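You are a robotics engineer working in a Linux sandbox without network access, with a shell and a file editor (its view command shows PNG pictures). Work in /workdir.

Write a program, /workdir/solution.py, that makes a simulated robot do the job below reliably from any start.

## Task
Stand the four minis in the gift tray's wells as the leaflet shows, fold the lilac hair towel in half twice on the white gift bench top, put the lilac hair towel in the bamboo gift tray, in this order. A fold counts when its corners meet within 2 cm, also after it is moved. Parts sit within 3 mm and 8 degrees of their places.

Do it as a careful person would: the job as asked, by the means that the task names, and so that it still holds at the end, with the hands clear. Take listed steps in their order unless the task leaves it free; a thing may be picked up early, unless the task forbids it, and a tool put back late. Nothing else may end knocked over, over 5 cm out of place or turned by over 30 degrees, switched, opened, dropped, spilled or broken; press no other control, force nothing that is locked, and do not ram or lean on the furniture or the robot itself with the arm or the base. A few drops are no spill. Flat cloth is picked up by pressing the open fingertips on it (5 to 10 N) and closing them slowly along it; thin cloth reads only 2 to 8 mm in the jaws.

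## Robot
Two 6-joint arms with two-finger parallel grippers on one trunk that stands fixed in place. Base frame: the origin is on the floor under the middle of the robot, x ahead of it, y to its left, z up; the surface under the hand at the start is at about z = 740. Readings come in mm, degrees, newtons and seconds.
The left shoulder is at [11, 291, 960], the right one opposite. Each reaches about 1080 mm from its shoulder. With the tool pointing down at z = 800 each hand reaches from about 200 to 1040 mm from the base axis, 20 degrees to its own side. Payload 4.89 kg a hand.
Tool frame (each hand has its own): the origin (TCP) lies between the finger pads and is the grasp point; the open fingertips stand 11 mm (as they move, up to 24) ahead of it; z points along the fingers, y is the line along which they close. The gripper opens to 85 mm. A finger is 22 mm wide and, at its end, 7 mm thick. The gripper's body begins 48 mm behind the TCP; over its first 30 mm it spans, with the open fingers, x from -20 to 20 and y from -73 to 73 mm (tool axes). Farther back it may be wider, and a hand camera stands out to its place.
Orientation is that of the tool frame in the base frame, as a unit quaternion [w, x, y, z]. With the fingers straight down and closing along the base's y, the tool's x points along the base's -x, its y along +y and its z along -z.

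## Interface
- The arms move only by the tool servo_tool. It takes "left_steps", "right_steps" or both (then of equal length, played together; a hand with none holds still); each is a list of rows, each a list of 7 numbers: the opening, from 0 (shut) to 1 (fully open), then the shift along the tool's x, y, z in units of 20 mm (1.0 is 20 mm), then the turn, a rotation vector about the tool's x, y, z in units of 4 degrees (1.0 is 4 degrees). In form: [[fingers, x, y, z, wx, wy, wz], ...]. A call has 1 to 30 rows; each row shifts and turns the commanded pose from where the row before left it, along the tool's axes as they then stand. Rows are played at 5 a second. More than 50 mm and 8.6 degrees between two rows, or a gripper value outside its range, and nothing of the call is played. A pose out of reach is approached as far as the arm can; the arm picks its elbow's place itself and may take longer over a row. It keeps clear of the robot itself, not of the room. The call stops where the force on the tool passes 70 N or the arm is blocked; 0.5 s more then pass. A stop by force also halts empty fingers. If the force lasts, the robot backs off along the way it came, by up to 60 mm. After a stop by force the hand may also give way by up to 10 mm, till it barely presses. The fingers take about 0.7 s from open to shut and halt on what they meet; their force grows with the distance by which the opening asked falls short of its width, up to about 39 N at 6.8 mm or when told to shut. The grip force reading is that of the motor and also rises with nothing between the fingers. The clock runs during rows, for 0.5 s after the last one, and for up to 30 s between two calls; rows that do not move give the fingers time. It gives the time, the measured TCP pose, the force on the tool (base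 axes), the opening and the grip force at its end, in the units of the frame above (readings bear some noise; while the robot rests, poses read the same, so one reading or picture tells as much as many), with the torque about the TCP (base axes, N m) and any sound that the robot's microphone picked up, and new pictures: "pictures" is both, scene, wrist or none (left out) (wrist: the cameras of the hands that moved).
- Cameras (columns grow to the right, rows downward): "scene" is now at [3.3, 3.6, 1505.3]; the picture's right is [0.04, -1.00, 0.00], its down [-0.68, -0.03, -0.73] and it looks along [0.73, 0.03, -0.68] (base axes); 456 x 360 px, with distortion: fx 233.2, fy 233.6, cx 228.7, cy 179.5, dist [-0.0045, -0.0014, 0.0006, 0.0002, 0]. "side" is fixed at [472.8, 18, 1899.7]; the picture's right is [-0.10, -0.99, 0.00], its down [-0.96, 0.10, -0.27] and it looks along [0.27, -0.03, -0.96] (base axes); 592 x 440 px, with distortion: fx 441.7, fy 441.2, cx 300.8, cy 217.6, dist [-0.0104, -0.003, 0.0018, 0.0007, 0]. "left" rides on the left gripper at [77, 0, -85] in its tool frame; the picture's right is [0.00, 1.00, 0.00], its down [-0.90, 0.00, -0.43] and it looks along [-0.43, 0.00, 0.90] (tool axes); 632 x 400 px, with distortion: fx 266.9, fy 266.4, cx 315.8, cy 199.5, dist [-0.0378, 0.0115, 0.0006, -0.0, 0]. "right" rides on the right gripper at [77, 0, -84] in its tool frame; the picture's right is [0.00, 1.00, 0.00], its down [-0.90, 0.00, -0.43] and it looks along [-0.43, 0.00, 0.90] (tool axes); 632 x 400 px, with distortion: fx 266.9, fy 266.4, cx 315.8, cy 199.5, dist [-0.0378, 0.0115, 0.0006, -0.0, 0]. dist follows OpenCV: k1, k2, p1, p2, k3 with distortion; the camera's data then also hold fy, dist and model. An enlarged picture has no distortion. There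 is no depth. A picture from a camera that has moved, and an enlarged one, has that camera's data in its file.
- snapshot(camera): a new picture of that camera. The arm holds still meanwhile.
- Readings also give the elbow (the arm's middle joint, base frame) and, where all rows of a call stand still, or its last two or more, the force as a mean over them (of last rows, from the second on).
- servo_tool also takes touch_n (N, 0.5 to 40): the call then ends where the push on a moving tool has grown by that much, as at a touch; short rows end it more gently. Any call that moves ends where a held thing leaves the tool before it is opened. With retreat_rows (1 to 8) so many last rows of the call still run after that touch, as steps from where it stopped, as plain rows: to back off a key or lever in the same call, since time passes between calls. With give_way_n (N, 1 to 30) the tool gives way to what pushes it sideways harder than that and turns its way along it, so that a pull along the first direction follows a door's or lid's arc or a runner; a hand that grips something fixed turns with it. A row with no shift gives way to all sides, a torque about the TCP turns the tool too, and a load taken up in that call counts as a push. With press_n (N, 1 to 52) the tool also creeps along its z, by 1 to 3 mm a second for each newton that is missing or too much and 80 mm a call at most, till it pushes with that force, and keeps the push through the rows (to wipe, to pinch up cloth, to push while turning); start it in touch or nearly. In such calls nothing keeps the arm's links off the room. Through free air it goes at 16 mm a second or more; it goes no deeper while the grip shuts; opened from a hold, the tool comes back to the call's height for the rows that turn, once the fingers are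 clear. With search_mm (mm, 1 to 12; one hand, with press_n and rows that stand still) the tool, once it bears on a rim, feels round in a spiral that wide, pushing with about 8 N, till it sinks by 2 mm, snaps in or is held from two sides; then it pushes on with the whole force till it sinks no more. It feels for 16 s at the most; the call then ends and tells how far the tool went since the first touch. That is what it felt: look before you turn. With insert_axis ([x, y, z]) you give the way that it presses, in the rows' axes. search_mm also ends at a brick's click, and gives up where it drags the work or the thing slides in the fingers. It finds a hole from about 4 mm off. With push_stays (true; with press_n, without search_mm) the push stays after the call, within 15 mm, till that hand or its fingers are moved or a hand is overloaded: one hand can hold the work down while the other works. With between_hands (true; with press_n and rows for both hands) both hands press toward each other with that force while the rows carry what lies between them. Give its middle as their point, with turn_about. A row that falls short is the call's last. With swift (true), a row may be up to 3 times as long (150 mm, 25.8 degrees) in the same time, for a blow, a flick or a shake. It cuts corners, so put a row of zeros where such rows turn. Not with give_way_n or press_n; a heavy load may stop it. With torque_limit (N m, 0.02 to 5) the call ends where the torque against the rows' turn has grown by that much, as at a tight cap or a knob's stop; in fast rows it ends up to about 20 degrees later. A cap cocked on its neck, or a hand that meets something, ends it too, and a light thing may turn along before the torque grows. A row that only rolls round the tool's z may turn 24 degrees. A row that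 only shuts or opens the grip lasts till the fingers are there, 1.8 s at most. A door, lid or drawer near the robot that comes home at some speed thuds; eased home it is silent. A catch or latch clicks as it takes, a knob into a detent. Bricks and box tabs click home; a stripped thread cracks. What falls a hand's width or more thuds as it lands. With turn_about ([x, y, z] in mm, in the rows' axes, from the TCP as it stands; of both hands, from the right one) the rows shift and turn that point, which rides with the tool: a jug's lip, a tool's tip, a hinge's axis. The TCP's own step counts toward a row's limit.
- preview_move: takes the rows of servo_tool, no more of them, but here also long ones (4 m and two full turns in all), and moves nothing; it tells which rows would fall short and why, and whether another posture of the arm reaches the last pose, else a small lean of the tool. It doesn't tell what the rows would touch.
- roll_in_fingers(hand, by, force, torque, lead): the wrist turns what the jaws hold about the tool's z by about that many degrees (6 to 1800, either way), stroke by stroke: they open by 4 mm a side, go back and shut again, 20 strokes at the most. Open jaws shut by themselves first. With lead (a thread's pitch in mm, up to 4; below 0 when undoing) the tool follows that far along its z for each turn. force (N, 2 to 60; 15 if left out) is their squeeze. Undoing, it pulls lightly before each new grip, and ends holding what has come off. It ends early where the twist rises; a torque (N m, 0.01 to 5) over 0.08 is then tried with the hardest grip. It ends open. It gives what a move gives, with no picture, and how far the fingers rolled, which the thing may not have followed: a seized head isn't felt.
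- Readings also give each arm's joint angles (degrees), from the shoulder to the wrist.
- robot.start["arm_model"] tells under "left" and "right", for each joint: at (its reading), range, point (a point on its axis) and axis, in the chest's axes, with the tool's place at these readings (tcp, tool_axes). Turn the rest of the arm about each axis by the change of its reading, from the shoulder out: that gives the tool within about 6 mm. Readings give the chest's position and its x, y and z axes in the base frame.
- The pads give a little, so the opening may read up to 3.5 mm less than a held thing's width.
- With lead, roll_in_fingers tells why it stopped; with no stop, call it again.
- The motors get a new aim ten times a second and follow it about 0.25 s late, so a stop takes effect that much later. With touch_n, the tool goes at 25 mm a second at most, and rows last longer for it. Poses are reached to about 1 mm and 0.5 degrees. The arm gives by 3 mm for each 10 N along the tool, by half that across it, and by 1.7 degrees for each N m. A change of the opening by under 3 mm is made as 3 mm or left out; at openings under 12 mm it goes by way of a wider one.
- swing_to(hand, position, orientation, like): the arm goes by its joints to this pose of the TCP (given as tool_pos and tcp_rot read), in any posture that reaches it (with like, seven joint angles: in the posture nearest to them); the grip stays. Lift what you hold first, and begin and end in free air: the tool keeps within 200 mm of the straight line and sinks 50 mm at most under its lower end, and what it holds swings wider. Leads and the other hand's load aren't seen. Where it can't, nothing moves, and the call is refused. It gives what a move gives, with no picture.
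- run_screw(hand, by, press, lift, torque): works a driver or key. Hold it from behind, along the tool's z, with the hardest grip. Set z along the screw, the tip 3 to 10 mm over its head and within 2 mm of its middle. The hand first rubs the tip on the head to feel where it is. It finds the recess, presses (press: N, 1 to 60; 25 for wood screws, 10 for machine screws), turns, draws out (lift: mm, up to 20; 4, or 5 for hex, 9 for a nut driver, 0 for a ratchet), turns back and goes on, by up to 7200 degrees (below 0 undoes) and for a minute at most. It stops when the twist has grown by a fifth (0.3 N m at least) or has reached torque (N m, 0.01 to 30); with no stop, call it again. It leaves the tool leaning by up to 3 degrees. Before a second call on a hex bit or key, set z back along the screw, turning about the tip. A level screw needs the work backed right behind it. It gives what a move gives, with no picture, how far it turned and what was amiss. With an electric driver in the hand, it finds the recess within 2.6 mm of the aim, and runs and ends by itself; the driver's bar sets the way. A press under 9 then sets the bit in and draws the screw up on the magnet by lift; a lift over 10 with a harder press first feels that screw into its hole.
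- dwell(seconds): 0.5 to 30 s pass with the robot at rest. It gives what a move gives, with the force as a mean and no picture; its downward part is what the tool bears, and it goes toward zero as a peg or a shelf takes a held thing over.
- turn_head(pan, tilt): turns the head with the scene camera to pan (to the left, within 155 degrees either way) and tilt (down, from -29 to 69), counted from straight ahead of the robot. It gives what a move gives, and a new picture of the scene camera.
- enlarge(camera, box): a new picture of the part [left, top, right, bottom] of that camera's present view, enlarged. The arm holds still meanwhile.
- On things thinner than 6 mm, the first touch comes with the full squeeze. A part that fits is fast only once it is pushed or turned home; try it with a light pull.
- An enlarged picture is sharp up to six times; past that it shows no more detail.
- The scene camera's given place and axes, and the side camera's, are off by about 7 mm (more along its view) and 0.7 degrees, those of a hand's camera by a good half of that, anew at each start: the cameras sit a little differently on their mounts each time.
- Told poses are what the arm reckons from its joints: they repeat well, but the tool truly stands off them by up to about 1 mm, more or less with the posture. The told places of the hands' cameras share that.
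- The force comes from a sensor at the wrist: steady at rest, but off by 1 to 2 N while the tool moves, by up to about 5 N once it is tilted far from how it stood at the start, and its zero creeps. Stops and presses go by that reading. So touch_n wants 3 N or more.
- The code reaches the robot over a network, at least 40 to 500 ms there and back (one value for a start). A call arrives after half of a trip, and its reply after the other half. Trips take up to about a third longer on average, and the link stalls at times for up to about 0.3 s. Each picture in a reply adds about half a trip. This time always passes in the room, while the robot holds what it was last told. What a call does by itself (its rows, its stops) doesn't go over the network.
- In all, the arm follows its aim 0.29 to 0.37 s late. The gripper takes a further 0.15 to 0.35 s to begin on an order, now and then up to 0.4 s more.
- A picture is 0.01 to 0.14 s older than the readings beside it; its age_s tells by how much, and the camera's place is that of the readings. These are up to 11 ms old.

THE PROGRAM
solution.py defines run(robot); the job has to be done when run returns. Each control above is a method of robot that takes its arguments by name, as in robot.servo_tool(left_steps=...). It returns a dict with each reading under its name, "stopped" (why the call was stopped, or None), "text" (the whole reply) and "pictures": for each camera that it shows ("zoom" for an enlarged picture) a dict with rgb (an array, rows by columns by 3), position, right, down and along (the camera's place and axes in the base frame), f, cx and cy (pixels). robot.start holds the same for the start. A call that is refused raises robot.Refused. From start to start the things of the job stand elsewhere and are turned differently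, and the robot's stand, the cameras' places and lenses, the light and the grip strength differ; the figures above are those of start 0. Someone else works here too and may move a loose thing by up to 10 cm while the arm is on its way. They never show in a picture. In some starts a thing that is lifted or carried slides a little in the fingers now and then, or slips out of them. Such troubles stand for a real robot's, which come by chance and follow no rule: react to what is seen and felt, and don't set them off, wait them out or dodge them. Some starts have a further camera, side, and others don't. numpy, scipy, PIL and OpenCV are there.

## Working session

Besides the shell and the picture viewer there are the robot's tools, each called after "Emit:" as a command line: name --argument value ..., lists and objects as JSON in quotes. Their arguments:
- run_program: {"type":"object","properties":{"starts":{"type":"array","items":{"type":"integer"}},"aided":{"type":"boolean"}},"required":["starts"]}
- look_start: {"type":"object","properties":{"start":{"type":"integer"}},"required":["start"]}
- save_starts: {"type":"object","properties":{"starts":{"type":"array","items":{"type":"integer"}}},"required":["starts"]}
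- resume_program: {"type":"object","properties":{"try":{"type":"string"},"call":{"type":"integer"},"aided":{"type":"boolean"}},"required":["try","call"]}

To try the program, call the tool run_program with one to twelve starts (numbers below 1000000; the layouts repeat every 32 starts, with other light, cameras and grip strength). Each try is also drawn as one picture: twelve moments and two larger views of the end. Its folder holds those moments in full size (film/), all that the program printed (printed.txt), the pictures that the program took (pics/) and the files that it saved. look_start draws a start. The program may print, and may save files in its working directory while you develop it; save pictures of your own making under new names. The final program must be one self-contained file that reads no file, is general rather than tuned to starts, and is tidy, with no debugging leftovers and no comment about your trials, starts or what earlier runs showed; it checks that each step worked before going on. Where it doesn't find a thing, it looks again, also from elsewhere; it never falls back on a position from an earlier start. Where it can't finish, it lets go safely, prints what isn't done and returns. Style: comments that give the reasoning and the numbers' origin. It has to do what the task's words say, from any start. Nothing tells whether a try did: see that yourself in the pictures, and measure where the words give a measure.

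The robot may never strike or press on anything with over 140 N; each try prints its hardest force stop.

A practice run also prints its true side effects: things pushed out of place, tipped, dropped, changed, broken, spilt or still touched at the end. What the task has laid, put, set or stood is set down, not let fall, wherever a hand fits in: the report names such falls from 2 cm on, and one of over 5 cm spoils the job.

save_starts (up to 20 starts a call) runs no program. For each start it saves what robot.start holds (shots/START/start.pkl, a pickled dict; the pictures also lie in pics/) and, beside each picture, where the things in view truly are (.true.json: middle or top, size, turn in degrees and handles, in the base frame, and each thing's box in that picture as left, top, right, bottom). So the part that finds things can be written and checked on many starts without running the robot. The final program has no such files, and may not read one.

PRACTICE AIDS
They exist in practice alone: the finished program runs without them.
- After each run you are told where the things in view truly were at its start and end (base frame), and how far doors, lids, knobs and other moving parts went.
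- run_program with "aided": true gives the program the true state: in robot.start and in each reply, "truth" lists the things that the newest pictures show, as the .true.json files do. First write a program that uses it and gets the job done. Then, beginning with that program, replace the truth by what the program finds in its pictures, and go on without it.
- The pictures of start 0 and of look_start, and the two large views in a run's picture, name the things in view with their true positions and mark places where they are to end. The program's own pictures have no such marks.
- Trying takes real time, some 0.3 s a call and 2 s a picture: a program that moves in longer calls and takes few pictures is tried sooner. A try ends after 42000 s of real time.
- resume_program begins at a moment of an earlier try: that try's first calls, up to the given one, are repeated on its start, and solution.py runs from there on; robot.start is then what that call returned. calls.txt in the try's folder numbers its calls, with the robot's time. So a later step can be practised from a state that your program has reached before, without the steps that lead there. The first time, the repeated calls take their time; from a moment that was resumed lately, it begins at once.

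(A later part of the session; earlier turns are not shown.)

```bash
cd /workdir && cat src/f_minis.py
```

```text
# ---------------------------------------------------------------------------------------------
# Standing the minis in their wells
# ---------------------------------------------------------------------------------------------

HOVER_Z = BENCH_Z + 135            # open fingertips clear the tallest mini by 3 cm


def gripper_points(point, axes, opening):
    """Points on the fingers, the hand camera, the block opposite to it, and the gripper's body up to the wrist."""
    sections = finger_sections(opening)
    sections = np.vstack([np.linspace(a, b, 4) for a, b in zip(sections, sections[1:])])
    own = [(x * half, side * y, z) for z, half, *ys in sections for x in (-1, 0, 1) for y in ys for side in (-1, 1)]
    camera = box_around(np.array([77, 0, -95]), [25, 25, 25])
    block = [(-55, y, z) for y in (-18, 18) for z in range(-125, -65, 5)]
    body = [toward(np.arange(0, 360, 45.0)) * 45 - UP * z for z in np.linspace(90, TOOL_LENGTH + 50, 8)]
    return point + np.vstack([own, camera, block, *body]) @ axes.T


class Minis:
    """Brings the minis to their wells with the right hand."""

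    def __init__(self, arms, eyes, site):
        self.arms, self.eyes, self.site = arms, eyes, site
        self.seen = {}             # each mini's stance when it was last in sight
        self.holding = None        # the mini in the fingers,
        self.held = None           # its stance in tool axes,
        self.held_width = 0.0      # and its width where they hold it

    def stand(self, mini):
        """Looks and acts in turns, till the mini is seen seated with its label the right way."""
        self.search(mini)
        for _ in range(6):
            turn = self.inspect(mini)
            if not is_upright(self.seen[mini]):
                self.set_upright(mini)
            elif not self.is_seated(mini) or turn:
                self.bring(mini, turn)
            else:
                return
        raise Trouble(f"the {mini.name} does not come to stand as it should")

    def check_all(self):
        """The towel has passed close by the minis, so they get a last look."""
        in_sight = self.scan(self.site.overview())
        for mini in MINIS:
            if mini not in in_sight:
                self.search(mini)
            if not self.is_seated(mini):
                self.stand(mini)
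        self.arms.rest("right")

    def is_seated(self, mini):
        stance = self.seen[mini]
        return is_upright(stance) and np.linalg.norm(stance.foot - self.site.tray.well(mini.well)) < 3

    def bodies(self, but=None):
        return [solid for mini, stance in self.seen.items() if mini is not but for solid in solids(mini, stance)]

    def scan(self, view, wanted=None):
        """Notes and returns the minis that the view shows. Only the wanted one is also looked for on its side."""
        tray, found = self.site.tray, []
        places = self.site.bench.world(level_grid(np.arange(0, 560, 4.0), np.arange(-900, 500, 4.0), 0).reshape(-1, 3))
        # The brown bottle comes last, when the other bottles' brown caps can be left out.
        for mini in sorted(MINIS, key=lambda mini: mini.colour is is_brown):
            part = view.without(self.bodies(but=mini)) if mini.colour is is_brown else view
            stance = find_mini(part, mini, places, tray, [self.seen[mini]] if mini in self.seen else [])
            if stance is None and mini is wanted:
                stance = find_mini(part, mini, places, tray, [], lying=True)
            if stance is not None:
                self.seen[mini] = stance
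                found.append(mini)
                debug("seen", mini.name, np.round(stance.foot, 1), "" if is_upright(stance) else stance.axis, level=2 - (mini is wanted))
        return found

    def may_be_drawing(self, stance):
        """The leaflet's drawings can pass for a mini that lies, or for one that stands behind the tray."""
        return not is_upright(stance) or stance.foot[0] > self.site.tray.centre[0] + Tray.HALF

    def search(self, mini):
        """Finds the mini with the head camera or, failing that, from above with the hand camera.

        What may be a drawing counts only if a view from elsewhere puts it in the same place.
        """
        view, tray, doubtful = self.site.overview(), self.site.tray, []
        stations = [(-60, -230), (-60, 0), (-160, -380), (0, -380), (-100, 250)]      # from the tray's middle
        while True:
            if mini in self.scan(view, mini):
                stance = self.seen[mini]
                if not self.may_be_drawing(stance):
                    return
                if any(apart(stance.foot, other.foot) < 10 and stance.axis @ other.axis > 0.95 for other in doubtful):
                    return
                if not doubtful:
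                    x, y, _ = stance.foot - tray.centre
                    stations.insert(0, (min(x - 80, 0), y))
                doubtful.append(stance)
            if not stations:
                raise Trouble(f"the {mini.name} is not in sight")
            view = self.eyes.look_down(tray.centre + [*stations.pop(0), 230], 0)

    def hover(self, mini, yaw, lean=0.0):
        """A view from right above the mini, which gives its place within a millimetre; None if it has gone."""
        point = at_height(middle_of(mini, self.seen[mini]), HOVER_Z)
        view = self.eyes.look_down(point, yaw, lean)
        over_tray = apart(point, self.site.tray.centre) < 1.1 * Tray.HALF
        tray_stands = not over_tray or self.site.track_tray(view.without(self.bodies()))
        in_sight = tray_stands and mini in self.scan(view, mini)
        if in_sight and apart(point, middle_of(mini, self.seen[mini])) < 15:
            return view
        if not in_sight or self.may_be_drawing(self.seen[mini]):
            self.search(mini)
        return None

    def inspect(self, mini):
        """Measures the mini's stance, and returns the turn that brings its label the right way.

        Only the label's two ends tell its heading, so the hand looks from side after side till it
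        has seen one. It leans to see more of the label. On a seated mini the ends face across the
        row, and the one toward the tray's compartment is not hidden by the wall.
        """
        foot, votes = self.seen[mini].foot, np.zeros(360)
        first = self.site.tray.yaw if self.site.tray.at_well(foot) else -45
        label, doubt = 0.0, 180.0
        for wish in (first, first + 90, first - 60, first + 45):
            point = at_height(middle_of(mini, self.seen[mini]), HOVER_Z)
            yaws = [yaw for yaw in range(-180, 180, 15) if self.room_for(mini, point, pointing(yaw, 30, yaw)) > 4]
            view = self.hover(mini, max(yaws, key=lambda yaw: cos(yaw - wish), default=0), 30)
            if not is_upright(self.seen[mini]):
                return 0.0
            if apart(foot, self.seen[mini].foot) > 12:
                foot, votes = self.seen[mini].foot, np.zeros(360)
            if view is not None:
                view = view.without(self.bodies(but=mini))
                if is_upside_down(view, mini, self.seen[mini]):
                    self.seen[mini] = Stance(self.seen[mini].foot + UP * mini.height, -UP)
                    return 0.0
                votes += label_votes(view, mini, self.seen[mini])
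            label, doubt = label_heading(votes)
            debug("label", label, doubt)
            if doubt < 3:
                break
        if doubt > 30 and self.is_seated(mini):        # elsewhere a guess will do; it is read again in the well
            raise Trouble(f"the label of the {mini.name} cannot be made out")
        turn = wrap(self.site.tray.yaw + LABEL_YAW - label)
        return 0.0 if self.is_seated(mini) and abs(turn) < 3 + doubt else turn

    def clearance(self, mini, points):
        """The least level gap between these points and the things around the mini, unless they pass above."""
        tray, bench = self.site.tray, self.site.bench

        def gap(level, top):
            return np.maximum(level, 10 * (points[:, 2] - top - 1)).min()

        gaps = [gap(level, BENCH_Z + top) for level, top in zip(tray.gaps(points), (Tray.RIM, Tray.BLOCK))]
        # The leaflet stands somewhere behind the tray and the minis, and leans back by about 27 degrees.
        ends = [stance.foot + stance.axis * z + X * (other.radius + 20)
                for other, stance in self.seen.items() for z in (0, other.shoulder)]
        back = bench.local(np.vstack([tray.corners(10), ends]))[:, 0].max()
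        gaps.append((back + 0.5 * (points[:, 2] - BENCH_Z) - bench.local(points)[:, 0]).min())
        for other, stance in self.seen.items():
            discs = [(z, other.radius) for z in np.linspace(0, other.neck, 4)] + [(other.height, other.cap_radius)]
            for z, radius in discs if other is not mini else ():
                centre = stance.foot + stance.axis * z
                gaps.append(gap(np.hypot(*(points - centre).T[:2]) - radius,
                                centre[2] + radius * np.hypot(*stance.axis[:2])))
        return min(gaps)

    def room_for(self, mini, point, axes):
        """The clearance of the opened gripper round a mini; more than 12 is as good as 12."""
        if not (reachable("right", point, axes) and reachable("right", point + UP * 50, axes)):
            return -np.inf
        return min(12, self.clearance(mini, gripper_points(point, axes, 2 * mini.radius + 14)))

    def plan_grip(self, mini, turn):
        """Tool axes to take the mini with and to put it down with.

        Where there is no room for the whole turn, the rest is left for a new grip in the well.
        """
        pick, put = (foot + UP * mini.hold for foot in (self.seen[mini].foot, self.site.tray.well(mini.well)))
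        outward_heading = heading(pick - SHOULDER["right"])
        for shortfall in np.arange(0, 181, 30) * np.copysign(1, turn):
            for lean in (0, 8, 16, 24):
                choices = []
                for yaw in range(-180, 180, 10):
                    axes = pointing(yaw, lean, outward_heading)
                    turned = spin(turn - shortfall) @ axes
                    room = min(self.room_for(mini, pick, axes), self.room_for(mini, put, turned))
                    if room > 4:
                        choices.append((room - (yaw ** 2 + wrap(yaw + turn - shortfall) ** 2) / 1e4, axes, turned))
                if choices:
                    debug("plan", turn, shortfall, lean, len(choices))
                    return max(choices, key=lambda choice: choice[0])[1:]
        raise Trouble(f"there is no room for the fingers round the {mini.name}")

    def take(self, mini, point, axes):
        """Comes down on the mini and grips it."""
        above = at_height(point, HOVER_Z)
        self.arms.move({"right": [Aim(above, within_reach("right", above, axes), 2 * mini.radius + 14),
                                  Aim(point + UP * 50, axes)]})
        if self.arms.move({"right": [Aim(point, axes)]}, step=5, touch_n=6):
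            raise Trouble(f"the fingers met something on the way to the {mini.name}")
        # The minis are rigid and smooth. Asking for 9 less than the width gives the full grip.
        self.arms.grip(["right"], 2 * mini.radius + np.array([4, -3, -9, -9]))
        point, axes = self.arms.point("right"), self.arms.axes("right")
        centred = np.array([1, 0, 1])      # the pads centre the mini along their own line
        self.holding, self.held_width = mini, 2 * mini.radius
        self.held = Stance((self.seen[mini].foot - point) @ axes * centred, unit(self.seen[mini].axis @ axes * centred))
        self.note_held()

    def is_gripped(self):
        return -5 < self.arms.width("right") - self.held_width < 4      # the pads give by up to 3.5

    def note_held(self):
        """Checks that the mini is still in the fingers, and notes where that puts it."""
        if not self.is_gripped():
            raise Trouble(f"the {self.holding.name} is not in the fingers")
        point, axes = self.arms.point("right"), self.arms.axes("right")
        self.seen[self.holding] = Stance(point + axes @ self.held.foot, axes @ self.held.axis)

    def lowest_way(self, mini, start, goal):
        """Points for the foot: round the other minis, or over them if need be.

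        It clears the rim by the pads' length, so that a mini that sags in the fingers does not catch on it.
        """
        start, goal = (at_height(point, BENCH_Z + Tray.RIM + 22) for point in (start, goal))
        detours = sorted(goal + 80 * toward(np.arange(0, 360, 30.0)), key=lambda point: apart(point, start))
        for via in ((start + goal) / 2, *detours):
            track = np.vstack([np.linspace(start, via, 40), np.linspace(via, goal, 40)])
            if self.clearance(mini, track) > mini.radius + 22:      # the fingers need 16 of these
                return start, via, goal
        return start + UP * 58, goal + UP * 58, goal

    def bring(self, mini, turn):
        """Takes the mini to its well, turning it on the way. Returns early if things are not as planned."""
        take_axes, put_axes = self.plan_grip(mini, turn)
        planned = self.seen[mini].foot
        # A last look, turned as for the grip: the camera's remaining error is then the same as at the well.
        view = self.hover(mini, lean_and_yaw("right", planned, take_axes)[2])
        foot = self.seen[mini].foot
        if view is None or np.linalg.norm(foot - planned) > 6:
            return
        self.take(mini, foot + UP * mini.hold, take_axes)
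        if self.is_seated(mini):
            # Lifted off the well's floor, it turns without taking the tray along.
            self.carry([(foot + UP * 3, take_axes), (foot + UP * 3, put_axes)])
        else:
            before, body = self.eyes.look("right"), np.vstack(solids(mini, self.seen[mini]))
            first, *others = self.lowest_way(mini, foot, self.site.tray.well(mini.well))
            self.carry([(first, take_axes), *((point, put_axes) for point in others)])
            view = self.eyes.look("right")
            if slide_between(before, view, body) > 2.5:     # about 1 mm, which the foot's bevel forgives
                raise Trouble(f"the {mini.name} has slid in the fingers")
            if not self.site.track_tray(view.without(self.bodies())):
                raise Trouble("the tray is not where it was")
            mouth = self.site.tray.well(mini.well) + UP * Tray.WELL_DEPTH
            self.carry([(mouth + UP * 14, put_axes)])
            self.arms.settle("right", mouth + UP * 5 - put_axes @ self.held.foot, put_axes)
        self.lower_into_well(mini)
        self.release()

    def carry(self, stations):
        """Takes the held mini's foot through these (point, tool axes)."""
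        poses = [(foot - axes @ self.held.foot, axes) for foot, axes in stations]
        self.arms.move({"right": [Aim(point, within_reach("right", point, axes)) for point, axes in poses]}, step=25)
        self.note_held()

    def lower(self, floor):
        """Lowers the held mini till it bears on something. Returns how far above `floor` its foot is then."""
        drop = self.seen[self.holding].foot[2] - floor + 2
        # Rows of 1.6 mm keep the push near 12 N at the touch, although a stop comes 0.3 s late.
        self.arms.move({"right": [Aim(self.arms.point("right") - UP * drop)]}, step=1.6, touch_n=4)
        self.note_held()
        debug("lowered", self.seen[self.holding].foot - self.site.tray.well(self.holding.well), self.arms.readings["right_contact_force"])
        return self.seen[self.holding].foot[2] - floor

    def lower_into_well(self, mini):
        """A well is 18 deep. A mini that bears before half of that is on the rim, so the hand feels for the well."""
        floor = self.site.tray.well(mini.well)[2]
        if self.lower(floor) > 9:
            self.arms.grip(["right"], [self.arms.opening["right"]] * 5, press_n=8, search_mm=4,
                           insert_axis=(-UP @ self.arms.axes("right")).tolist())
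            debug("searched", self.arms.readings["stopped"], self.arms.readings.get("the right tool went since the first touch"))
            self.note_held()
            if self.lower(floor) > 9:
                raise Trouble(f"the {mini.name} does not go into its well")

    def release(self):
        width, self.holding = 2 * self.holding.radius, None
        self.arms.grip(["right"], [width + 4, width + 14])
        self.arms.rise("right", HOVER_Z)

    def feel_for_held(self):
        """Whether the mini is still held. After a slip a bottle may hang by its cap, so the fingers shut on that."""
        if not self.is_gripped():
            self.held_width = 2 * self.holding.cap_radius
            self.arms.grip(["right"], [self.held_width - 9] * 2)
            upward = UP @ self.arms.axes("right")
            self.held = Stance([0, 0, tip_ahead(0)] - upward * self.holding.neck, upward)
        return self.is_gripped()

    def let_go(self):
        """Stands a mini that is still in the fingers in the tray's compartment, where it cannot roll away.

        Failing that, it is set down where it is. Even fingers that feel empty open before they leave.
        """
        if self.holding is None:
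            return
        if self.feel_for_held():
            self.note_held()
            foot, axes = self.seen[self.holding].foot, self.arms.axes("right")
            place = self.site.tray.world([Tray.BAY_X, 0, Tray.FLOOR])
            works(self.carry, [(point, axes) for point in self.lowest_way(self.holding, foot, place)])
        if self.feel_for_held():
            self.note_held()
            works(self.lower, BENCH_Z - 15)
        self.release()

    def grips_on_toppled(self, mini, stance, leans, rolls):
        """Tool poses that have room round a toppled mini, each with the hinge about which its cap would rise.

        They lean toward its foot and roll about its length. The fingertips reach to 3 above its
        underside or, failing that, just past its axis.
        """
        headings = range(-180, 180, 30) if stance.axis[2] < -0.99 else [heading(stance.axis)]
        depths = (min(mini.radius, mini.height / 2) - 3, 7)
        for depth, roll, lean, along, ahead in product(depths, rolls, leans, (0.5, 0.25, 0.65), headings):
            for yaw in (0, 180):
                if lean * cos(yaw) > -25 and depth > 0.8 * abs(roll):      # the camera on top, both pads past the axis
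                    axes = rotation(toward(ahead) * roll) @ pointing(ahead + yaw, -lean, ahead)
                    rise = -depth - gripper_points(0, axes, 2 * mini.radius + 14)[:, 2].min()
                    point = stance.foot + stance.axis * along * mini.height + axes[:, 2] * rise / axes[2, 2]
                    if self.room_for(mini, point, axes) > 3:
                        yield point, axes, toward(ahead - 90)

    def plan_righting(self, mini, stance, at_once=False):
        """A grip on a toppled mini, then its foot and the tool axes in the compartment; None if there is no room.

        The hand sets it down leaning by 40 at most, or the camera would meet the tray. Where it cannot be
        taken with the rest of the turn, it is first laid in the compartment, turned so that it then can.
        """
        place = self.site.tray.world([Tray.BAY_X, 0, Tray.FLOOR])
        pitch = heading([np.hypot(*stance.axis[:2]), stance.axis[2]])
        standing = 90, [lean for lean in (50 - pitch, 60 - pitch) if lean < 62], [0]
        laying = 0, (50, 60) if pitch < -80 else (0, 20, -20, 35, -35), (0, 12, -12)
        for new_pitch, leans, rolls in [standing] if at_once else [standing, laying]:
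            for point, axes, hinge in self.grips_on_toppled(mini, stance, leans, rolls):
                for turn in sorted(range(-180, 180, 15), key=abs):
                    swing = spin(turn) @ rotation(hinge * (new_pitch - pitch))
                    axis = swing @ stance.axis
                    foot = place if new_pitch else place + UP * mini.radius - axis * mini.height / 2
                    put = foot + swing @ (point - stance.foot), swing @ axes
                    if (self.room_for(mini, *put) > 4 and gripper_points(*put, 2 * mini.radius)[:, 2].min() > place[2]
                            and (new_pitch or self.plan_righting(mini, Stance(foot, axis), at_once=True))):
                        return point, axes, foot, swing @ axes
        return None

    def set_upright(self, mini):
        """Takes a toppled mini one step toward standing in the tray's compartment."""
        may_roll = self.seen[mini].axis[2] > -0.99
        if may_roll and (self.hover(mini, 0) is None or is_upright(self.seen[mini])):
            return
        stance = self.seen[mini]
        plan = self.plan_righting(mini, stance)
        if plan is None:
            self.stroke(mini, self.shift_for_room(mini))
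            return
        point, take_axes, foot, put_axes = plan
        debug("set upright", np.degrees(np.arccos(-take_axes[2, 2])).round(), foot[2] < BENCH_Z + 10)
        self.take(mini, point, take_axes)
        self.carry([(stance.foot + UP * 130, take_axes), (foot + UP * 130, put_axes), (foot + UP * 10, put_axes)])
        self.lower(foot[2] - 5)
        self.release()

    def shift_for_room(self, mini):
        """The shortest free way, across or along a toppled mini, to a place where the fingers fit round it."""
        foot, axis, _ = self.seen[mini]
        core = foot + np.outer(np.linspace(mini.radius / 2, mini.height - mini.radius / 2, 12), axis)
        least = min(self.clearance(mini, core), mini.radius) - 2
        caught = self.site.tray.at_well(core[core[:, 2].argmin()])      # it would drag the tray along
        ways = [] if caught else toward(heading(axis) + np.array([90, 270, 0, 180]))
        for distance in range(8, 100, 8):
            ways = [way for way in ways if self.clearance(mini, core + way * distance) > least
                    and self.site.bench.local(core + way * distance)[:, 0].mean() > 25]
            for way in ways:
                if self.plan_righting(mini, Stance(foot + way * (distance - 4), axis)):     # 4 to spare
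                    return way * distance
        raise Trouble(f"there is no room for the fingers round the toppled {mini.name}")

    def stroke(self, mini, shift):
        """Moves a toppled mini under the shut fingertips.

        Lengthwise it slides with them. Sideways it rolls half as far as they go, so it stays
        under their 22 wide ends for 8 at a time.
        """
        foot, axis, _ = self.seen[mini]
        across = unit(np.cross(axis, UP))
        strokes = max(1, round(abs(shift @ across) / 8))
        debug("stroke", shift, strokes)
        for done in range(strokes):
            top = foot + axis * mini.shoulder / 2 + UP * mini.radius * np.hypot(1, axis[2]) + shift * done / strokes
            axes = within_reach("right", top + UP * 40, pointing(wrap(heading(across), 180)))
            start = top + UP * 6 - tip_ahead(0) * axes[:, 2]
            self.arms.grip(["right"], [0])
            self.arms.move({"right": [Aim(at_height(start, self.arms.point("right")[2])), Aim(start + UP * 20, axes),
                                      Aim(start)]}, step=15)
            self.arms.grip(["right"], [0] * 8, press_n=4)
            end = self.arms.point("right") + (shift + across * (shift @ across)) / strokes
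            self.arms.move({"right": [Aim(end)]}, step=4, press_n=4)
            self.arms.rise("right", start[2] + 20)
```

```bash
cd /workdir && cat dev/x_drop.py
```

```text
def run(robot):
    arms = Arms(robot); eyes = Eyes(arms); site = Site(arms, eyes); minis = Minis(arms, eyes, site)
    rng = np.random.default_rng(int(abs(robot.start["right_tool_pos"][0] * 10 + robot.start["left_tool_pos"][1] * 1000)))
    site.survey()
    for mini in MINIS:
        def stage():
            minis.search(mini); minis.hover(mini, 0) or minis.hover(mini, 0)
            A, _ = minis.plan_grip(mini, 0); foot = minis.seen[mini].foot
            minis.take(mini, foot + UP * mini.hold, A)
            a, b, c = minis.lowest_way(mini, foot, site.tray.well(mini.well))
            track = np.vstack([np.linspace(a, b, 80), np.linspace(b, c, 80)])
            wall, block = site.tray.gaps(track)
            kind = rng.choice(["rim", "rim", "beside", "block"])
            pick = {"rim": wall < mini.radius, "beside": (wall > mini.radius + 2) & (wall < mini.radius + 10), "block": block < mini.radius}[kind]
            i = rng.choice(np.flatnonzero(pick))
            B = A
            if kind == "beside":
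                l = site.tray.local(track[i]); B = rotation(site.tray.axes[:, int(abs(l[1]) > abs(l[0]))] * rng.choice([-28, 28])) @ A
            minis.carry([(a, A), (track[min(i, 79)], A), (track[i] - UP * 40 * (kind == "beside"), B)])
            debug("STAGE", mini.name, kind, site.tray.local(track[i]))
            arms.grip(["right"], [2 * mini.radius + 14] * 2); minis.holding = None
            site.overview()
            for t in arms.readings.get("truth") or []:
                if t["name"].startswith(mini.name.split()[0] + " mini"):
                    debug("TRUE", t["centre"], t["yaw"], t["tilt"], site.tray.local(np.array(t["centre"], float)))
        works(stage) or works(minis.let_go)
        for _ in range(3):
            if works(minis.stand, mini): break
            works(minis.let_go)
        else:
            print("FAILED", mini.name); minis.seen.pop(mini, None)
```

```bash
cd /workdir && ls runs/033_start5329 && cut -c1-200 runs/033_start5329/log.txt
```

```text
calls.txt
film
film.png
log.txt
meta.pkl
pics
printed.txt
solution.py
[c14 p7 t26] calibrated [ 838.3 -130.6  -94.3  600.6   -0.1   -2.    -2.8   10.9   -0.1    0.1    0.3   -2.2  -10.    -8.7    0.3    0.1   -0. ] 0.9857369255150554
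[c16 p9 t26] seen green shampoo [ 945.4 -368.3  740. ] 
[c18 p10 t36] seen green shampoo [ 945.2 -368.   740. ] 
[c18 p10 t36] plan 0 0.0 0 32
[c22 p10 t48] t: 47.8
left_tool_pos: [479.8, 560.3, 979.6]
left_tcp_rot: [0.001, 0.0, 1.0, 0.0]
left_contact_force: [-0.6, 0.1, -0.2]
left_ft_torque: [-0.02, -0.08, -0.02]
left_width: 85.3
left_finger_force: 0.0
left_joint angles: [-36.1, -4.7, 0.0, 119.1, 114.5, 90.0, -36.1]
left_elbow: [36.0, 393.9, 1384.0]
right_tool_pos: [955.8, -249.7, 820.9]
right_tcp_rot: [0.033, -0.014, 0.998, 0.06]
right_contact_force: [-2.6, -6.5, 20.8]
right_ft_torque: [-0.41, 0.1, -0.02]
right_width: 32.7
right_finger_force: 22.7
right_joint angles: [0.5, 68.4, 0.0, 30.9, 103.0, 83.1, -1.0]
right_elbow: [455.1, -409.9, 1117.1]
right joints allow a turn about the tool's z of: [170.0, -170.0]
chest position: [-0.5, 0.1, 960.0]
chest axes: [[1.0, 0.0, 0.0006], [0.0, 1.0, -0.0001], [-0.0006, 0.0001, 1.0]]
head pan, tilt: [6.1, 43.5]
[c22 p10 t48] TROUBLE the right hand fell short of [ 955. -248.  809.]
[c23 p10 t51] t: 50.8
left_tool_pos: [480.2, 560.3, 979.2]
left_tcp_rot: [0.0, 0.0, 1.0, 0.0]
left_contact_force: [-0.2, 0.1, -0.1]
left_ft_torque: [-0.02, -0.02, -0.01]
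left_width: 85.3
left_finger_force: 0.0
left_joint angles: [-36.1, -4.7, 0.0, 119.1, 114.5, 90.0, -36.1]
left_elbow: [36.0, 393.9, 1384.0]
right_tool_pos: [835.0, -106.2, 845.4]
right_tcp_rot: [0.03, -0.016, 0.997, 0.068]
right_contact_force: [0.0, -0.1, -1.2]
right_ft_torque: [0.06, -0.01, 0.0]
right_width: 32.7
right_finger_force: 22.0
right_joint angles: [10.7, 52.2, 0.0, 59.4, 116.4, 82.9, 9.2]
right_elbow: [387.9, -350.8, 1221.2]
right joints allow a turn about the tool's z of: [160.0, -180.0]
chest position: [-0.0, 0.0, 960.0]
chest axes: [[1.0, 0.0, 0.0], [0.0, 1.0, 0.0], [0.0, 0.0, 1.0]]
head pan, tilt: [6.1, 43.5]
[c23 p10 t51] TROUBLE the right hand fell short of [ 837. -107.  855.]
[c25 p10 t59] lowered [-85.9 138.  -11.7] [-0.4, 0.0, 0.8]
[c31 p12 t68] seen green shampoo [ 836.  -100.9  746. ] 
[c33 p13 t76] tray [-1.2  0.   0. ] [ 837.9 -130.3  -94.4] 0.94
[c33 p13 t76] seen green shampoo [ 834.8 -100.6  746. ] 
[c33 p13 t76] label 136.0 32.0
[c35 p14 t83] tray [0. 0. 0.] [ 837.6 -131.   -94.2] 0.93
[c35 p14 t83] seen green shampoo [ 834.4 -100.9  746. ] 
[c35 p14 t83] label 137.5 1.5
[c35 p14 t83] plan 38.33526503671368 0.0 0 30
[c37 p15 t87] tray [1.2 0.  0. ] [ 838.5 -130.8  -94.3] 0.94
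[c37 p15 t87] seen green shampoo [ 835.3 -100.9  746. ] 
[c43 p17 t98] slide [0 0] 0.82 0.27
[c43 p17 t98] tray [0. 0. 0.] [ 838.5 -130.2  -94.4] 0.93
[c45 p17 t101] settle [-0.2  0.7  0. ]
[c46 p17 t102] settle [ 0.4 -0.3 -0.1]
[c47 p17 t103] settle [ 0.  -0.4 -0.3]
[c48 p17 t104] settle [-0.2  0.5  0.2]
[c49 p17 t108] lowered [0.  0.5 0.1] [-0.2, 0.1, 0.9]
[c53 p18 t115] tray [0. 0. 0.] [ 837.8 -130.1  -94.2] 0.93
[c53 p18 t115] seen green shampoo [ 923.9 -234.   746. ] 
[c53 p18 t115] label 174.5 1.5
[c57 p20 t122] seen orange conditioner [ 907.6 -446.8  740. ] 
[c59 p21 t130] seen orange conditioner [ 906.8 -446.5  740. ] 
[c59 p21 t130] plan 0 0.0 0 18
[c63 p21 t142] STAGE orange conditioner beside [106.2  34.4  54. ]
[c68 p23 t148] TRUE [818.0, -307.0, 757.0] -88.0 90 [221.9  -5.8  17. ]
[c70 p25 t148] seen orange conditioner [ 862.9 -306.1  757. ] [-1. -0.  0.]
[c72 p26 t162] seen orange conditioner [ 862.6 -306.   757. ] [-1. -0.  0.]
[c74 p27 t166] seen orange conditioner [ 861.7 -305.   757. ] [-1. -0.  0.]
[c76 p28 t171] seen orange conditioner [ 862.4 -305.5  757. ] [-1. -0.  0.]
[c76 p28 t171] stroke [-16.   -0.6  -0. ] 1
[c83 p29 t187] seen orange conditioner [ 846.6 -305.6  757. ] [-1. -0.  0.]
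[c87 p31 t194] seen orange conditioner [ 847.4 -306.4  757. ] [-1. -0.  0.]
[c89 p32 t203] seen orange conditioner [ 847.2 -306.1  757. ] [-1. -0.  0.]
[c91 p33 t208] seen orange conditioner [ 847.  -306.8  757. ] [-1. -0.  0.]
[c91 p33 t208] set upright 0.0 False
[c96 p33 t225] lowered [ 18.  132.3  17.6] [0.0, 0.1, 0.4]
[c100 p34 t231] tray [-1.2  0.   0. ] [832.7 -85.4 -92.6] 0.94
[c100 p34 t231] seen orange conditioner [878.9 -51.4 763.6] [-1. -0. -0.]
[c102 p35 t236] tray [0. 0. 0.] [833.3 -86.  -92.6] 0.94
[c102 p35 t236] seen orange conditioner [879.2 -52.5 763.6] [-1. -0. -0.]
[c102 p35 t236] set upright 50.0 True
[c107 p35 t256] lowered [-23.  129.8  10.9] [-1.9, 0.2, -0.9]
[c111 p36 t265] tray [0. 0. 0.] [832.5 -85.7 -92.5] 0.93
[c111 p36 t265] seen orange conditioner [837.8 -54.8 746. ] 
[c111 p36 t265] label 77.5 1.5
[c111 p36 t265] plan 100.03123847882023 0.0 0 18
[c113 p37 t269] tray [1.2 0.  0. ] [833.1 -85.7 -92.5] 0.94
[c113 p37 t269] seen orange conditioner [838. -55. 746.] 
[c119 p39 t281] slide [0 0] 0.73 0.3
[c119 p39 t281] tray [0. 0. 0.] [832.9 -85.4 -92.6] 0.9
[c121 p39 t283] settle [-0.5 -0.6  0.3]
[c122 p39 t284] settle [ 0.6 -0.3  0.2]
[c123 p39 t285] settle [-0.5  0.6 -0.3]
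[c124 p39 t286] settle [ 0.7 -0.5 -0.5]
[c125 p39 t290] lowered [-0.2 -0.5  0.1] [0.4, 0.2, 0.8]
[c129 p40 t297] tray [0. 0. 0.] [832.9 -85.3 -92.5] 0.92
[c129 p40 t297] seen orange conditioner [ 860.9 -184.5  746. ] 
[c129 p40 t297] label 176.0 1.0
[c133 p42 t304] seen brown hair oil [ 694.2 -398.2  740. ] 
[c135 p43 t309] seen brown hair oil [ 693.2 -397.2  740. ] 
[c135 p43 t309] plan 0 0.0 0 15
[c139 p43 t321] STAGE brown hair oil beside [155.1 -52.1  54. ]
[c144 p45 t328] TRUE [810.0, -240.0, 753.0] -92.0 90 [155.2 -16.8  13. ]
[c146 p47 t328] seen brown hair oil [ 746.3 -226.5  789.7] [ 0.8 -0.2 -0.6]
[c148 p48 t339] seen brown hair oil [ 789.5 -239.   740. ] 
[c150 p49 t343] seen brown hair oil [ 776.1 -238.8  753. ] [ 1. -0.  0.]
[c154 p51 t352] seen brown hair oil [ 776.2 -237.3  753. ] [ 1. -0.  0.]
[c156 p52 t360] seen brown hair oil [ 777.1 -238.5  753. ] [ 1. -0.  0.]
[c158 p53 t365] seen brown hair oil [ 776.3 -238.8  753. ] [ 1. -0.  0.]
[c158 p53 t365] stroke [ -0.7 -24.    0. ] 3
[c175 p54 t401] seen brown hair oil [ 775.6 -264.8  753. ] [ 1. -0.  0.]
[c179 p56 t411] seen brown hair oil [ 776.8 -264.4  753. ] [ 1. -0.  0.]
[c181 p57 t419] seen brown hair oil [ 776.9 -264.2  753. ] [ 1. -0.  0.]
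[c183 p58 t423] seen brown hair oil [ 776.3 -264.3  753. ] [ 1. -0.  0.]
[c183 p58 t423] set upright 0.0 False
[c188 p58 t441] lowered [ 42.1 161.6  13.4] [0.0, 0.3, 1.4]
[c192 p59 t447] tray [-1.2  0.   0. ] [832.5 -85.7 -92.5] 0.94
[c192 p59 t447] seen brown hair oil [848.5 -21.7 753.9] [-0.4 -0.9  0.1]
[c194 p60 t453] tray [1.2 0.  0. ] [833.2 -85.6 -92.6] 0.94
[c194 p60 t453] seen brown hair oil [848.1 -20.1 754.2] [-0.3 -1.  -0. ]
[c194 p60 t453] set upright 51.0 True
[c199 p60 t473] lowered [ 32.2 128.4  -0.7] [1.2, 1.0, 0.9]
[c203 p61 t478] tray [ 5.  -1.2  0. ] [839.2 -86.9 -93.2] 0.91
[c203 p61 t478] seen brown hair oil [833.3 -50.  746. ] 
[c203 p61 t478] label -43.0 30.0
[c205 p62 t485] tray [0. 0. 0.] [839.2 -87.5 -93.1] 0.95
[c205 p62 t485] seen brown hair oil [833.1 -50.  746. ] 
[c205 p62 t485] label -56.5 1.5
[c205 p62 t485] plan -126.62534711762012 -0.0 0 17
[c207 p63 t491] tray [0.  1.2 0. ] [839.8 -86.7 -93.2] 0.93
[c207 p63 t491] seen brown hair oil [833.2 -49.4 746. ] 
[c213 p65 t505] slide [0 0] 0.66 0.27
[c213 p65 t505] tray [0. 0. 0.] [840.2 -87.  -93.3] 0.94
[c215 p65 t507] settle [ 0.6 -0.1 -0.1]
[c216 p65 t508] settle [-1.3 -0.2 -0.8]
[c217 p65 t509] settle [ 0.5 -0.1  0.9]
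[c218 p65 t510] settle [ 0.3  0.8 -0.3]
[c219 p65 t514] lowered [-0.2 -0.3  0.1] [0.3, 0.3, 1.0]
[c223 p66 t520] tray [0. 0. 0.] [839.8 -86.2 -93.1] 0.9
[c223 p66 t520] seen brown hair oil [ 808.6 -182.7  746. ] 
[c223 p66 t520] label 177.5 1.5
[c227 p68 t528] seen pink hair mask [ 833.7 -348.9  740. ] 
[c229 p69 t535] seen pink hair mask [ 833.4 -348.   740. ] 
[c229 p69 t535] plan 0 0.0 0 22
[c233 p69 t548] STAGE pink hair mask rim [118.4 -87.   54. ]
[c238 p71 t555] TRUE [741.0, -176.0, 778.0] -169.0 55 [ 94.5 -94.8  38. ]
[c240 p73 t555] seen pink hair mask [ 745.1 -196.1  767.6] [-0.1  0.9  0.4]
[c242 p74 t571] seen pink hair mask [ 749.8 -192.6  765.2] [-0.3  0.7  0.6]
[c244 p75 t575] seen pink hair mask [ 749.1 -192.4  765.2] [-0.3  0.7  0.6]
[c246 p76 t580] tray [-1.2  0.   0. ] [839.8 -86.1 -93.1] 0.89
[c246 p76 t580] seen pink hair mask [ 749.1 -191.9  765.1] [-0.3  0.7  0.6]
[c248 p77 t586] tray [0. 0. 0.] [840.1 -86.9 -93.2] 0.89
[c248 p77 t586] seen pink hair mask [ 749.7 -192.3  764.7] [-0.3  0.7  0.6]
[c248 p77 t586] set upright 13.0 True
[c252 p77 t602] t: 601.9
left_tool_pos: [479.5, 560.7, 979.5]
left_tcp_rot: [0.001, 0.0, 1.0, 0.0]
left_contact_force: [0.2, -0.5, 0.2]
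left_ft_torque: [0.05, 0.06, 0.0]
left_width: 85.3
left_finger_force: 0.1
left_joint angles: [-36.1, -4.6, 0.0, 119.1, 114.5, 90.0, -36.1]
left_elbow: [36.0, 393.9, 1384.0]
right_tool_pos: [845.7, -66.0, 812.0]
right_tcp_rot: [-0.19, 0.735, -0.613, -0.22]
right_contact_force: [-6.0, 1.7, 30.0]
right_ft_torque: [-3.63, -0.79, -0.42]
right_width: 48.1
right_finger_force: 22.6
right_joint angles: [6.1, 59.9, 0.0, 53.6, 111.4, 56.3, -94.8]
right_elbow: [424.9, -374.0, 1172.8]
right joints allow a turn about the tool's z of: [270.0, -70.0]
chest position: [-0.9, 0.1, 960.0]
chest axes: [[1.0, 0.0, 0.0009], [0.0, 1.0, -0.0002], [-0.0009, 0.0002, 1.0]]
head pan, tilt: [6.1, 43.5]
[c252 p77 t602] TROUBLE the right hand fell short of [844. -64. 797.]
[c253 p77 t603] t: 603.3
left_tool_pos: [480.3, 560.2, 979.4]
left_tcp_rot: [0.0, 0.0, 1.0, 0.0]
left_contact_force: [0.1, -0.3, 0.6]
left_ft_torque: [0.03, 0.06, -0.01]
left_width: 85.3
left_finger_force: 0.1
left_joint angles: [-36.1, -4.6, 0.0, 119.1, 114.5, 90.0, -36.1]
left_elbow: [36.0, 393.9, 1384.0]
right_tool_pos: [841.8, -61.4, 823.1]
right_tcp_rot: [-0.212, 0.729, -0.6, -0.254]
right_contact_force: [-0.6, -0.4, 6.2]
right_ft_torque: [-0.78, -0.47, -0.03]
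right_width: 48.1
right_finger_force: 22.3
right_joint angles: [5.3, 59.6, 0.0, 53.7, 109.0, 51.6, -97.3]
right_elbow: [424.2, -378.9, 1175.0]
right joints allow a turn about the tool's z of: [270.0, -70.0]
chest position: [0.1, -0.0, 960.1]
chest axes: [[1.0, 0.0, 0.0002], [0.0, 1.0, 0.0], [-0.0002, 0.0, 1.0]]
head pan, tilt: [6.1, 43.5]
[c253 p77 t603] TROUBLE the right hand fell short of [842. -60. 835.]
[c254 p77 t605] lowered [ 94.2 125.4  34. ] [-2.0, -0.1, 0.0]
[c260 p79 t613] seen pink hair mask [840.8 -58.3 746. ] 
[c262 p80 t621] tray [-1.2  0.   0. ] [839.3 -86.9 -93.1] 0.93
[c262 p80 t621] seen pink hair mask [840.3 -58.5 746. ] 
[c262 p80 t621] label 73.5 1.5
[c262 p80 t621] plan 103.36384313861089 0.0 0 20
[c264 p81 t625] tray [0. 0. 0.] [839.9 -87.1 -93.2] 0.92
[c264 p81 t625] seen pink hair mask [840.8 -58.9 746. ] 
[c270 p83 t639] slide [0 0] 0.67 0.24
[c270 p83 t639] tray [-1.2  0.   0. ] [839.5 -86.7 -93.2] 0.83
[c272 p83 t641] settle [-0.3  0.8  0.7]
[c273 p83 t642] settle [-0.1 -0.3 -0. ]
[c274 p83 t646] lowered [-0.  -0.2  0.1] [0.0, 0.1, 1.1]
[c278 p84 t654] tray [0. 0. 0.] [839.8 -86.3 -93.2] 0.88
[c278 p84 t654] seen pink hair mask [ 745.9 -181.   746. ] 
[c278 p84 t654] label 176.0 1.0
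[c278 p84 t654] end, real 1266
```

```bash
cd /workdir && cat src/a_geometry.py src/b_arms.py src/y_run.py
```

```text
"""Packs the gift set: four minis into the tray's wells, then the towel, folded twice, into the tray.

Lengths are millimetres and angles degrees, in the base frame unless a comment says otherwise.
"""
from collections import namedtuple
from contextlib import suppress
from copy import copy
from functools import cached_property, partial
from itertools import product

import cv2
import numpy as np
from scipy.spatial.transform import Rotation

# ---------------------------------------------------------------------------------------------
# Geometry
# ---------------------------------------------------------------------------------------------

X, Y, UP = np.eye(3)
LEVEL = X + Y                      # multiplying by it drops the height
BENCH_Z = 740.0                    # the work surface, from the robot's description


class Trouble(Exception):
    """A step did not turn out as planned; the text says what was seen or felt."""


def works(action, *arguments):
    """Whether the action goes through; if not, its trouble is printed."""
    try:
        action(*arguments)
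    except (Trouble, ValueError, cv2.error) as trouble:      # the last two: a fit that has nothing to hold on to
        print(f"Trouble: {trouble}.")
        debug("TROUBLE", trouble)
        return False
    return True


def unit(v):
    return v / np.maximum(np.linalg.norm(v, axis=-1, keepdims=True), 1e-9)


def heading(v):
    return np.degrees(np.arctan2(v[1], v[0]))


def wrap(angle, period=360.0):
    return (angle + period / 2) % period - period / 2


def cos(angle):
    return np.cos(np.radians(angle))


def sin(angle):
    return np.sin(np.radians(angle))


def toward(angle):
    """Level unit vector(s) with that heading."""
    return np.stack([cos(angle), sin(angle), 0.0 * np.asarray(angle)], axis=-1)


def rotation(vector):
    return Rotation.from_rotvec(np.radians(vector)).as_matrix()


def spin(angle):
    return rotation(UP * angle)


def at_height(point, z):
    return np.array([point[0], point[1], z], float)


def apart(a, b):
    """Level distance between two points."""
    return float(np.hypot(a[0] - b[0], a[1] - b[1]))


# ---------------------------------------------------------------------------------------------
# Arms
# ---------------------------------------------------------------------------------------------

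HANDS = ("left", "right")
SIDE = {"left": 1, "right": -1}
OPEN = 85.0
FINGERS_DOWN = np.diag([-1.0, 1.0, -1.0])

# From the robot's arm model: where each arm turns, its sideways and wrist offsets, and the tool's length.
SHOULDER = {hand: np.array([60.0, 420.0 * SIDE[hand], 960.0]) for hand in HANDS}
ARM_OFFSET, WRIST_OFFSET, TOOL_LENGTH = 134.0, 100.0, 242.0
STRETCH_LIMIT = 800.0              # the two long links make 817; this leaves the elbow a little bent
ROLL_LIMIT = 165.0                 # the last joint ends at 175

# Rest places that leave the head camera a free view of the bench.
REST = {"left": np.array([480.0, 560.0, 980.0]), "right": np.array([440.0, -620.0, 1000.0])}

# A tool pose with the opening to ask for; None keeps what is there.
Aim = namedtuple("Aim", "point axes opening", defaults=(None, None))


def pointing(yaw, lean=0.0, lean_heading=0.0):
    """Tool axes: fingers down, turned by `yaw`, then swung by `lean` to point toward `lean_heading`."""
    return rotation(toward(lean_heading - 90) * lean) @ spin(yaw) @ FINGERS_DOWN


def tip_ahead(opening):
    """How far the fingertips stand ahead of the TCP: 24 shut, 22 half open, 11 open."""
    return 24 - 13 * (opening / OPEN) ** 2.5


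def arm_heading(hand, point, axes):
    wrist = point - TOOL_LENGTH * axes[:, 2] - SHOULDER[hand]
    return heading(wrist) + SIDE[hand] * np.degrees(np.arcsin(min(1, ARM_OFFSET / np.hypot(*wrist[:2]))))


def lean_and_yaw(hand, point, axes):
    """The tool's lean (a level rotation vector) and its yaw, counted within the wrist's own range.

    Moves interpolate these three numbers, so they never turn through the wrist's end stop.
    """
    hinge = np.cross(-UP, axes[:, 2])
    lean = unit(hinge) * np.degrees(np.arctan2(np.linalg.norm(hinge), -axes[2, 2]))
    yaw = heading((rotation(-lean) @ axes @ FINGERS_DOWN)[:, 0])
    ahead = arm_heading(hand, point, axes)
    return at_height(lean, ahead + wrap(yaw - ahead))


def stretch(hand, point, axes):
    """The distance that the arm's two long links have to span for this tool pose."""
    ahead = toward(arm_heading(hand, point, axes))
    link = unit(np.cross(axes[:, 2], np.cross(UP, ahead)))
    end = point - TOOL_LENGTH * axes[:, 2] - WRIST_OFFSET * link - SHOULDER[hand]
    return np.hypot(end @ ahead, end[2])


def reachable(hand, point, axes):
    roll = lean_and_yaw(hand, point, axes)[2] - arm_heading(hand, point, axes)
    return stretch(hand, point, axes) < STRETCH_LIMIT and abs(roll) < ROLL_LIMIT


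def within_reach(hand, point, axes):
    """These tool axes, leaned away from the shoulder as far as it takes to reach the point."""
    hinge = toward(heading(point - SHOULDER[hand]) - 90)
    for lean in range(60):
        leaned = rotation(hinge * lean) @ axes
        if stretch(hand, point, leaned) < STRETCH_LIMIT - 10:
            return leaned
    raise Trouble(f"{np.round(point)} is out of the {hand} arm's reach")


def finger_sections(opening):
    """A finger from its tip back, as (z, half width in x, inner y, outer y) in tool axes.

    The ends are from the robot's description, the steps between from the hand camera's picture.
    """
    tip, gap = tip_ahead(opening), opening / 2
    return np.array([[tip, 11, gap, gap + 8], [tip - 12, 12, gap, gap + 15], [tip - 38, 13, gap, gap + 19],
                     [tip - 50, 20, gap, gap + 34], [-48, 20, gap, 52 + gap / 2], [-78, 20, 0, 73]])


class Arms:
    """Moves the hands along straight lines between aims and keeps the newest readings."""

    def __init__(self, robot):
        self.robot = robot
        self.readings = dict(robot.start)
        self.opening = {hand: min(OPEN, self.width(hand)) for hand in HANDS}

    def call(self, control, **arguments):
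        try:
            reply = getattr(self.robot, control)(**arguments)
        except self.robot.Refused as refusal:
            raise Trouble(f"{control} was refused: {refusal}") from refusal
        self.readings.update(reply)
        return reply

    def point(self, hand):
        return np.array(self.readings[hand + "_tool_pos"], float)

    def axes(self, hand):
        return Rotation.from_quat(np.roll(self.readings[hand + "_tcp_rot"], -1)).as_matrix()

    def yaw(self, hand):
        return lean_and_yaw(hand, self.point(hand), self.axes(hand))[2]

    def width(self, hand):
        return self.readings[hand + "_width"]

    def move(self, ways, step=45.0, turn=8.0, **options):
        """Takes each hand through its list of aims, all in step, by `step` and `turn` a row at most.

        Returns whether a touch (`touch_n`) ended the move; any other stop raises Trouble.
        """
        paths = {hand: [Aim(self.point(hand), self.axes(hand), self.opening[hand])] for hand in ways}
        for aims in zip(*ways.values()):
            legs = {}
            for hand, aim in zip(ways, aims):
                last = paths[hand][-1]
                axes = last.axes if aim.axes is None else aim.axes
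                begin = np.r_[last.point, lean_and_yaw(hand, last.point, last.axes)]
                change = np.r_[aim.point, lean_and_yaw(hand, aim.point, axes)] - begin
                legs[hand] = begin, change, last.opening if aim.opening is None else aim.opening
            shift, lean, yaw = (max(np.linalg.norm(change[part]) for _, change, _ in legs.values())
                                for part in (slice(3), slice(3, 5), 5))
            # The axes of lean and yaw are 60 degrees apart at the least, which bounds the two turns' sum.
            count = 1 + int(max(shift / step, np.sqrt(lean ** 2 + lean * yaw + yaw ** 2) / turn))
            for hand, (begin, change, opening) in legs.items():
                for pose in begin + change * np.linspace(0, 1, count + 1)[1:, None]:
                    axes = rotation(pose[3:] * LEVEL) @ pointing(pose[5])
                    paths[hand].append(Aim(pose[:3], axes, opening))
        for first in range(1, len(next(iter(paths.values()))), 30):     # a call takes 30 rows
            if self.play({hand: path[first:first + 30] for hand, path in paths.items()}, options):
                return True
        return False

    def play(self, paths, options):
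        steps = {}
        for hand, path in paths.items():
            point, axes = self.point(hand), self.axes(hand)
            rows = steps[hand + "_steps"] = []
            for aim in path:
                turned = np.degrees(Rotation.from_matrix(axes.T @ aim.axes).as_rotvec())
                rows.append(np.r_[aim.opening / OPEN, (aim.point - point) @ axes / 20, turned / 4].tolist())
                point, axes = aim.point, aim.axes
            self.opening[hand] = path[-1].opening
        stopped = self.call("servo_tool", **steps, **options)["stopped"]
        if stopped and "touch_n" in options and "left the tool" not in stopped:
            return True
        if stopped:
            raise Trouble(stopped)
        for hand, path in paths.items():
            # A row out of reach ends the call without a stop, so the pose itself is checked.
            if np.linalg.norm(self.point(hand) - path[-1].point) > (20 if "press_n" in options else 8):
                debug(self.readings["text"])
                raise Trouble(f"the {hand} hand fell short of {np.round(path[-1].point)}")
        return False

    def grip(self, hands, openings, **options):
        """Plays these openings, one a row, with the hands standing still."""
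        rows = [[opening / OPEN, 0, 0, 0, 0, 0, 0] for opening in openings]
        self.opening.update({hand: openings[-1] for hand in hands})
        self.call("servo_tool", **{hand + "_steps": rows for hand in hands}, **options)

    def settle(self, hand, point, axes):
        """One move lands within about a millimetre; repeating it takes out most of the rest."""
        for _ in range(4):
            self.move({hand: [Aim(point, axes)]}, step=15)
            debug("settle", np.round(self.point(hand) - point, 2))
            if apart(self.point(hand), point) < 0.4:
                break

    def rise(self, hand, z):
        """Straight up to that height, leaning where the arm's reach calls for it."""
        if self.point(hand)[2] < z - 2:
            points = np.linspace(self.point(hand), at_height(self.point(hand), z), 4)[1:]
            self.move({hand: [Aim(p, within_reach(hand, p, self.axes(hand))) for p in points]})

    def rest(self, *hands):
        for hand in hands:
            self.rise(hand, BENCH_Z + 150)
        if any(np.linalg.norm(self.point(hand) - REST[hand]) > 5 for hand in hands):
            self.move({hand: [Aim(REST[hand], pointing(0))] for hand in hands})


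# ---------------------------------------------------------------------------------------------
# The job
# ---------------------------------------------------------------------------------------------

def run(robot):
    arms = Arms(robot)
    eyes = Eyes(arms)
    site = Site(arms, eyes)
    minis, towel = Minis(arms, eyes, site), Towel(arms, eyes, site)
    steps = [("find the tray", site.survey, minis.let_go),
             *((f"stand the {mini.name} in its well", partial(minis.stand, mini), minis.let_go) for mini in MINIS),
             ("fold the towel once", partial(towel.fold_to, 1), towel.let_go),
             ("fold it again", partial(towel.fold_to, 2), towel.let_go),
             ("lay it in the tray", towel.lay_in_tray, towel.let_go),
             ("see that the minis still stand", minis.check_all, minis.let_go)]
    for index, (_, step, let_go) in enumerate(steps):
        # Each step begins by looking, so it can take over from a try that went wrong.
        for _ in range(6):
            if works(step):
                break
            works(let_go)
        else:
            works(towel.withdraw)
            print("Not done: " + "; ".join(name for name, _, _ in steps[index:]) + ".")
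            return
    print("Done.")
```

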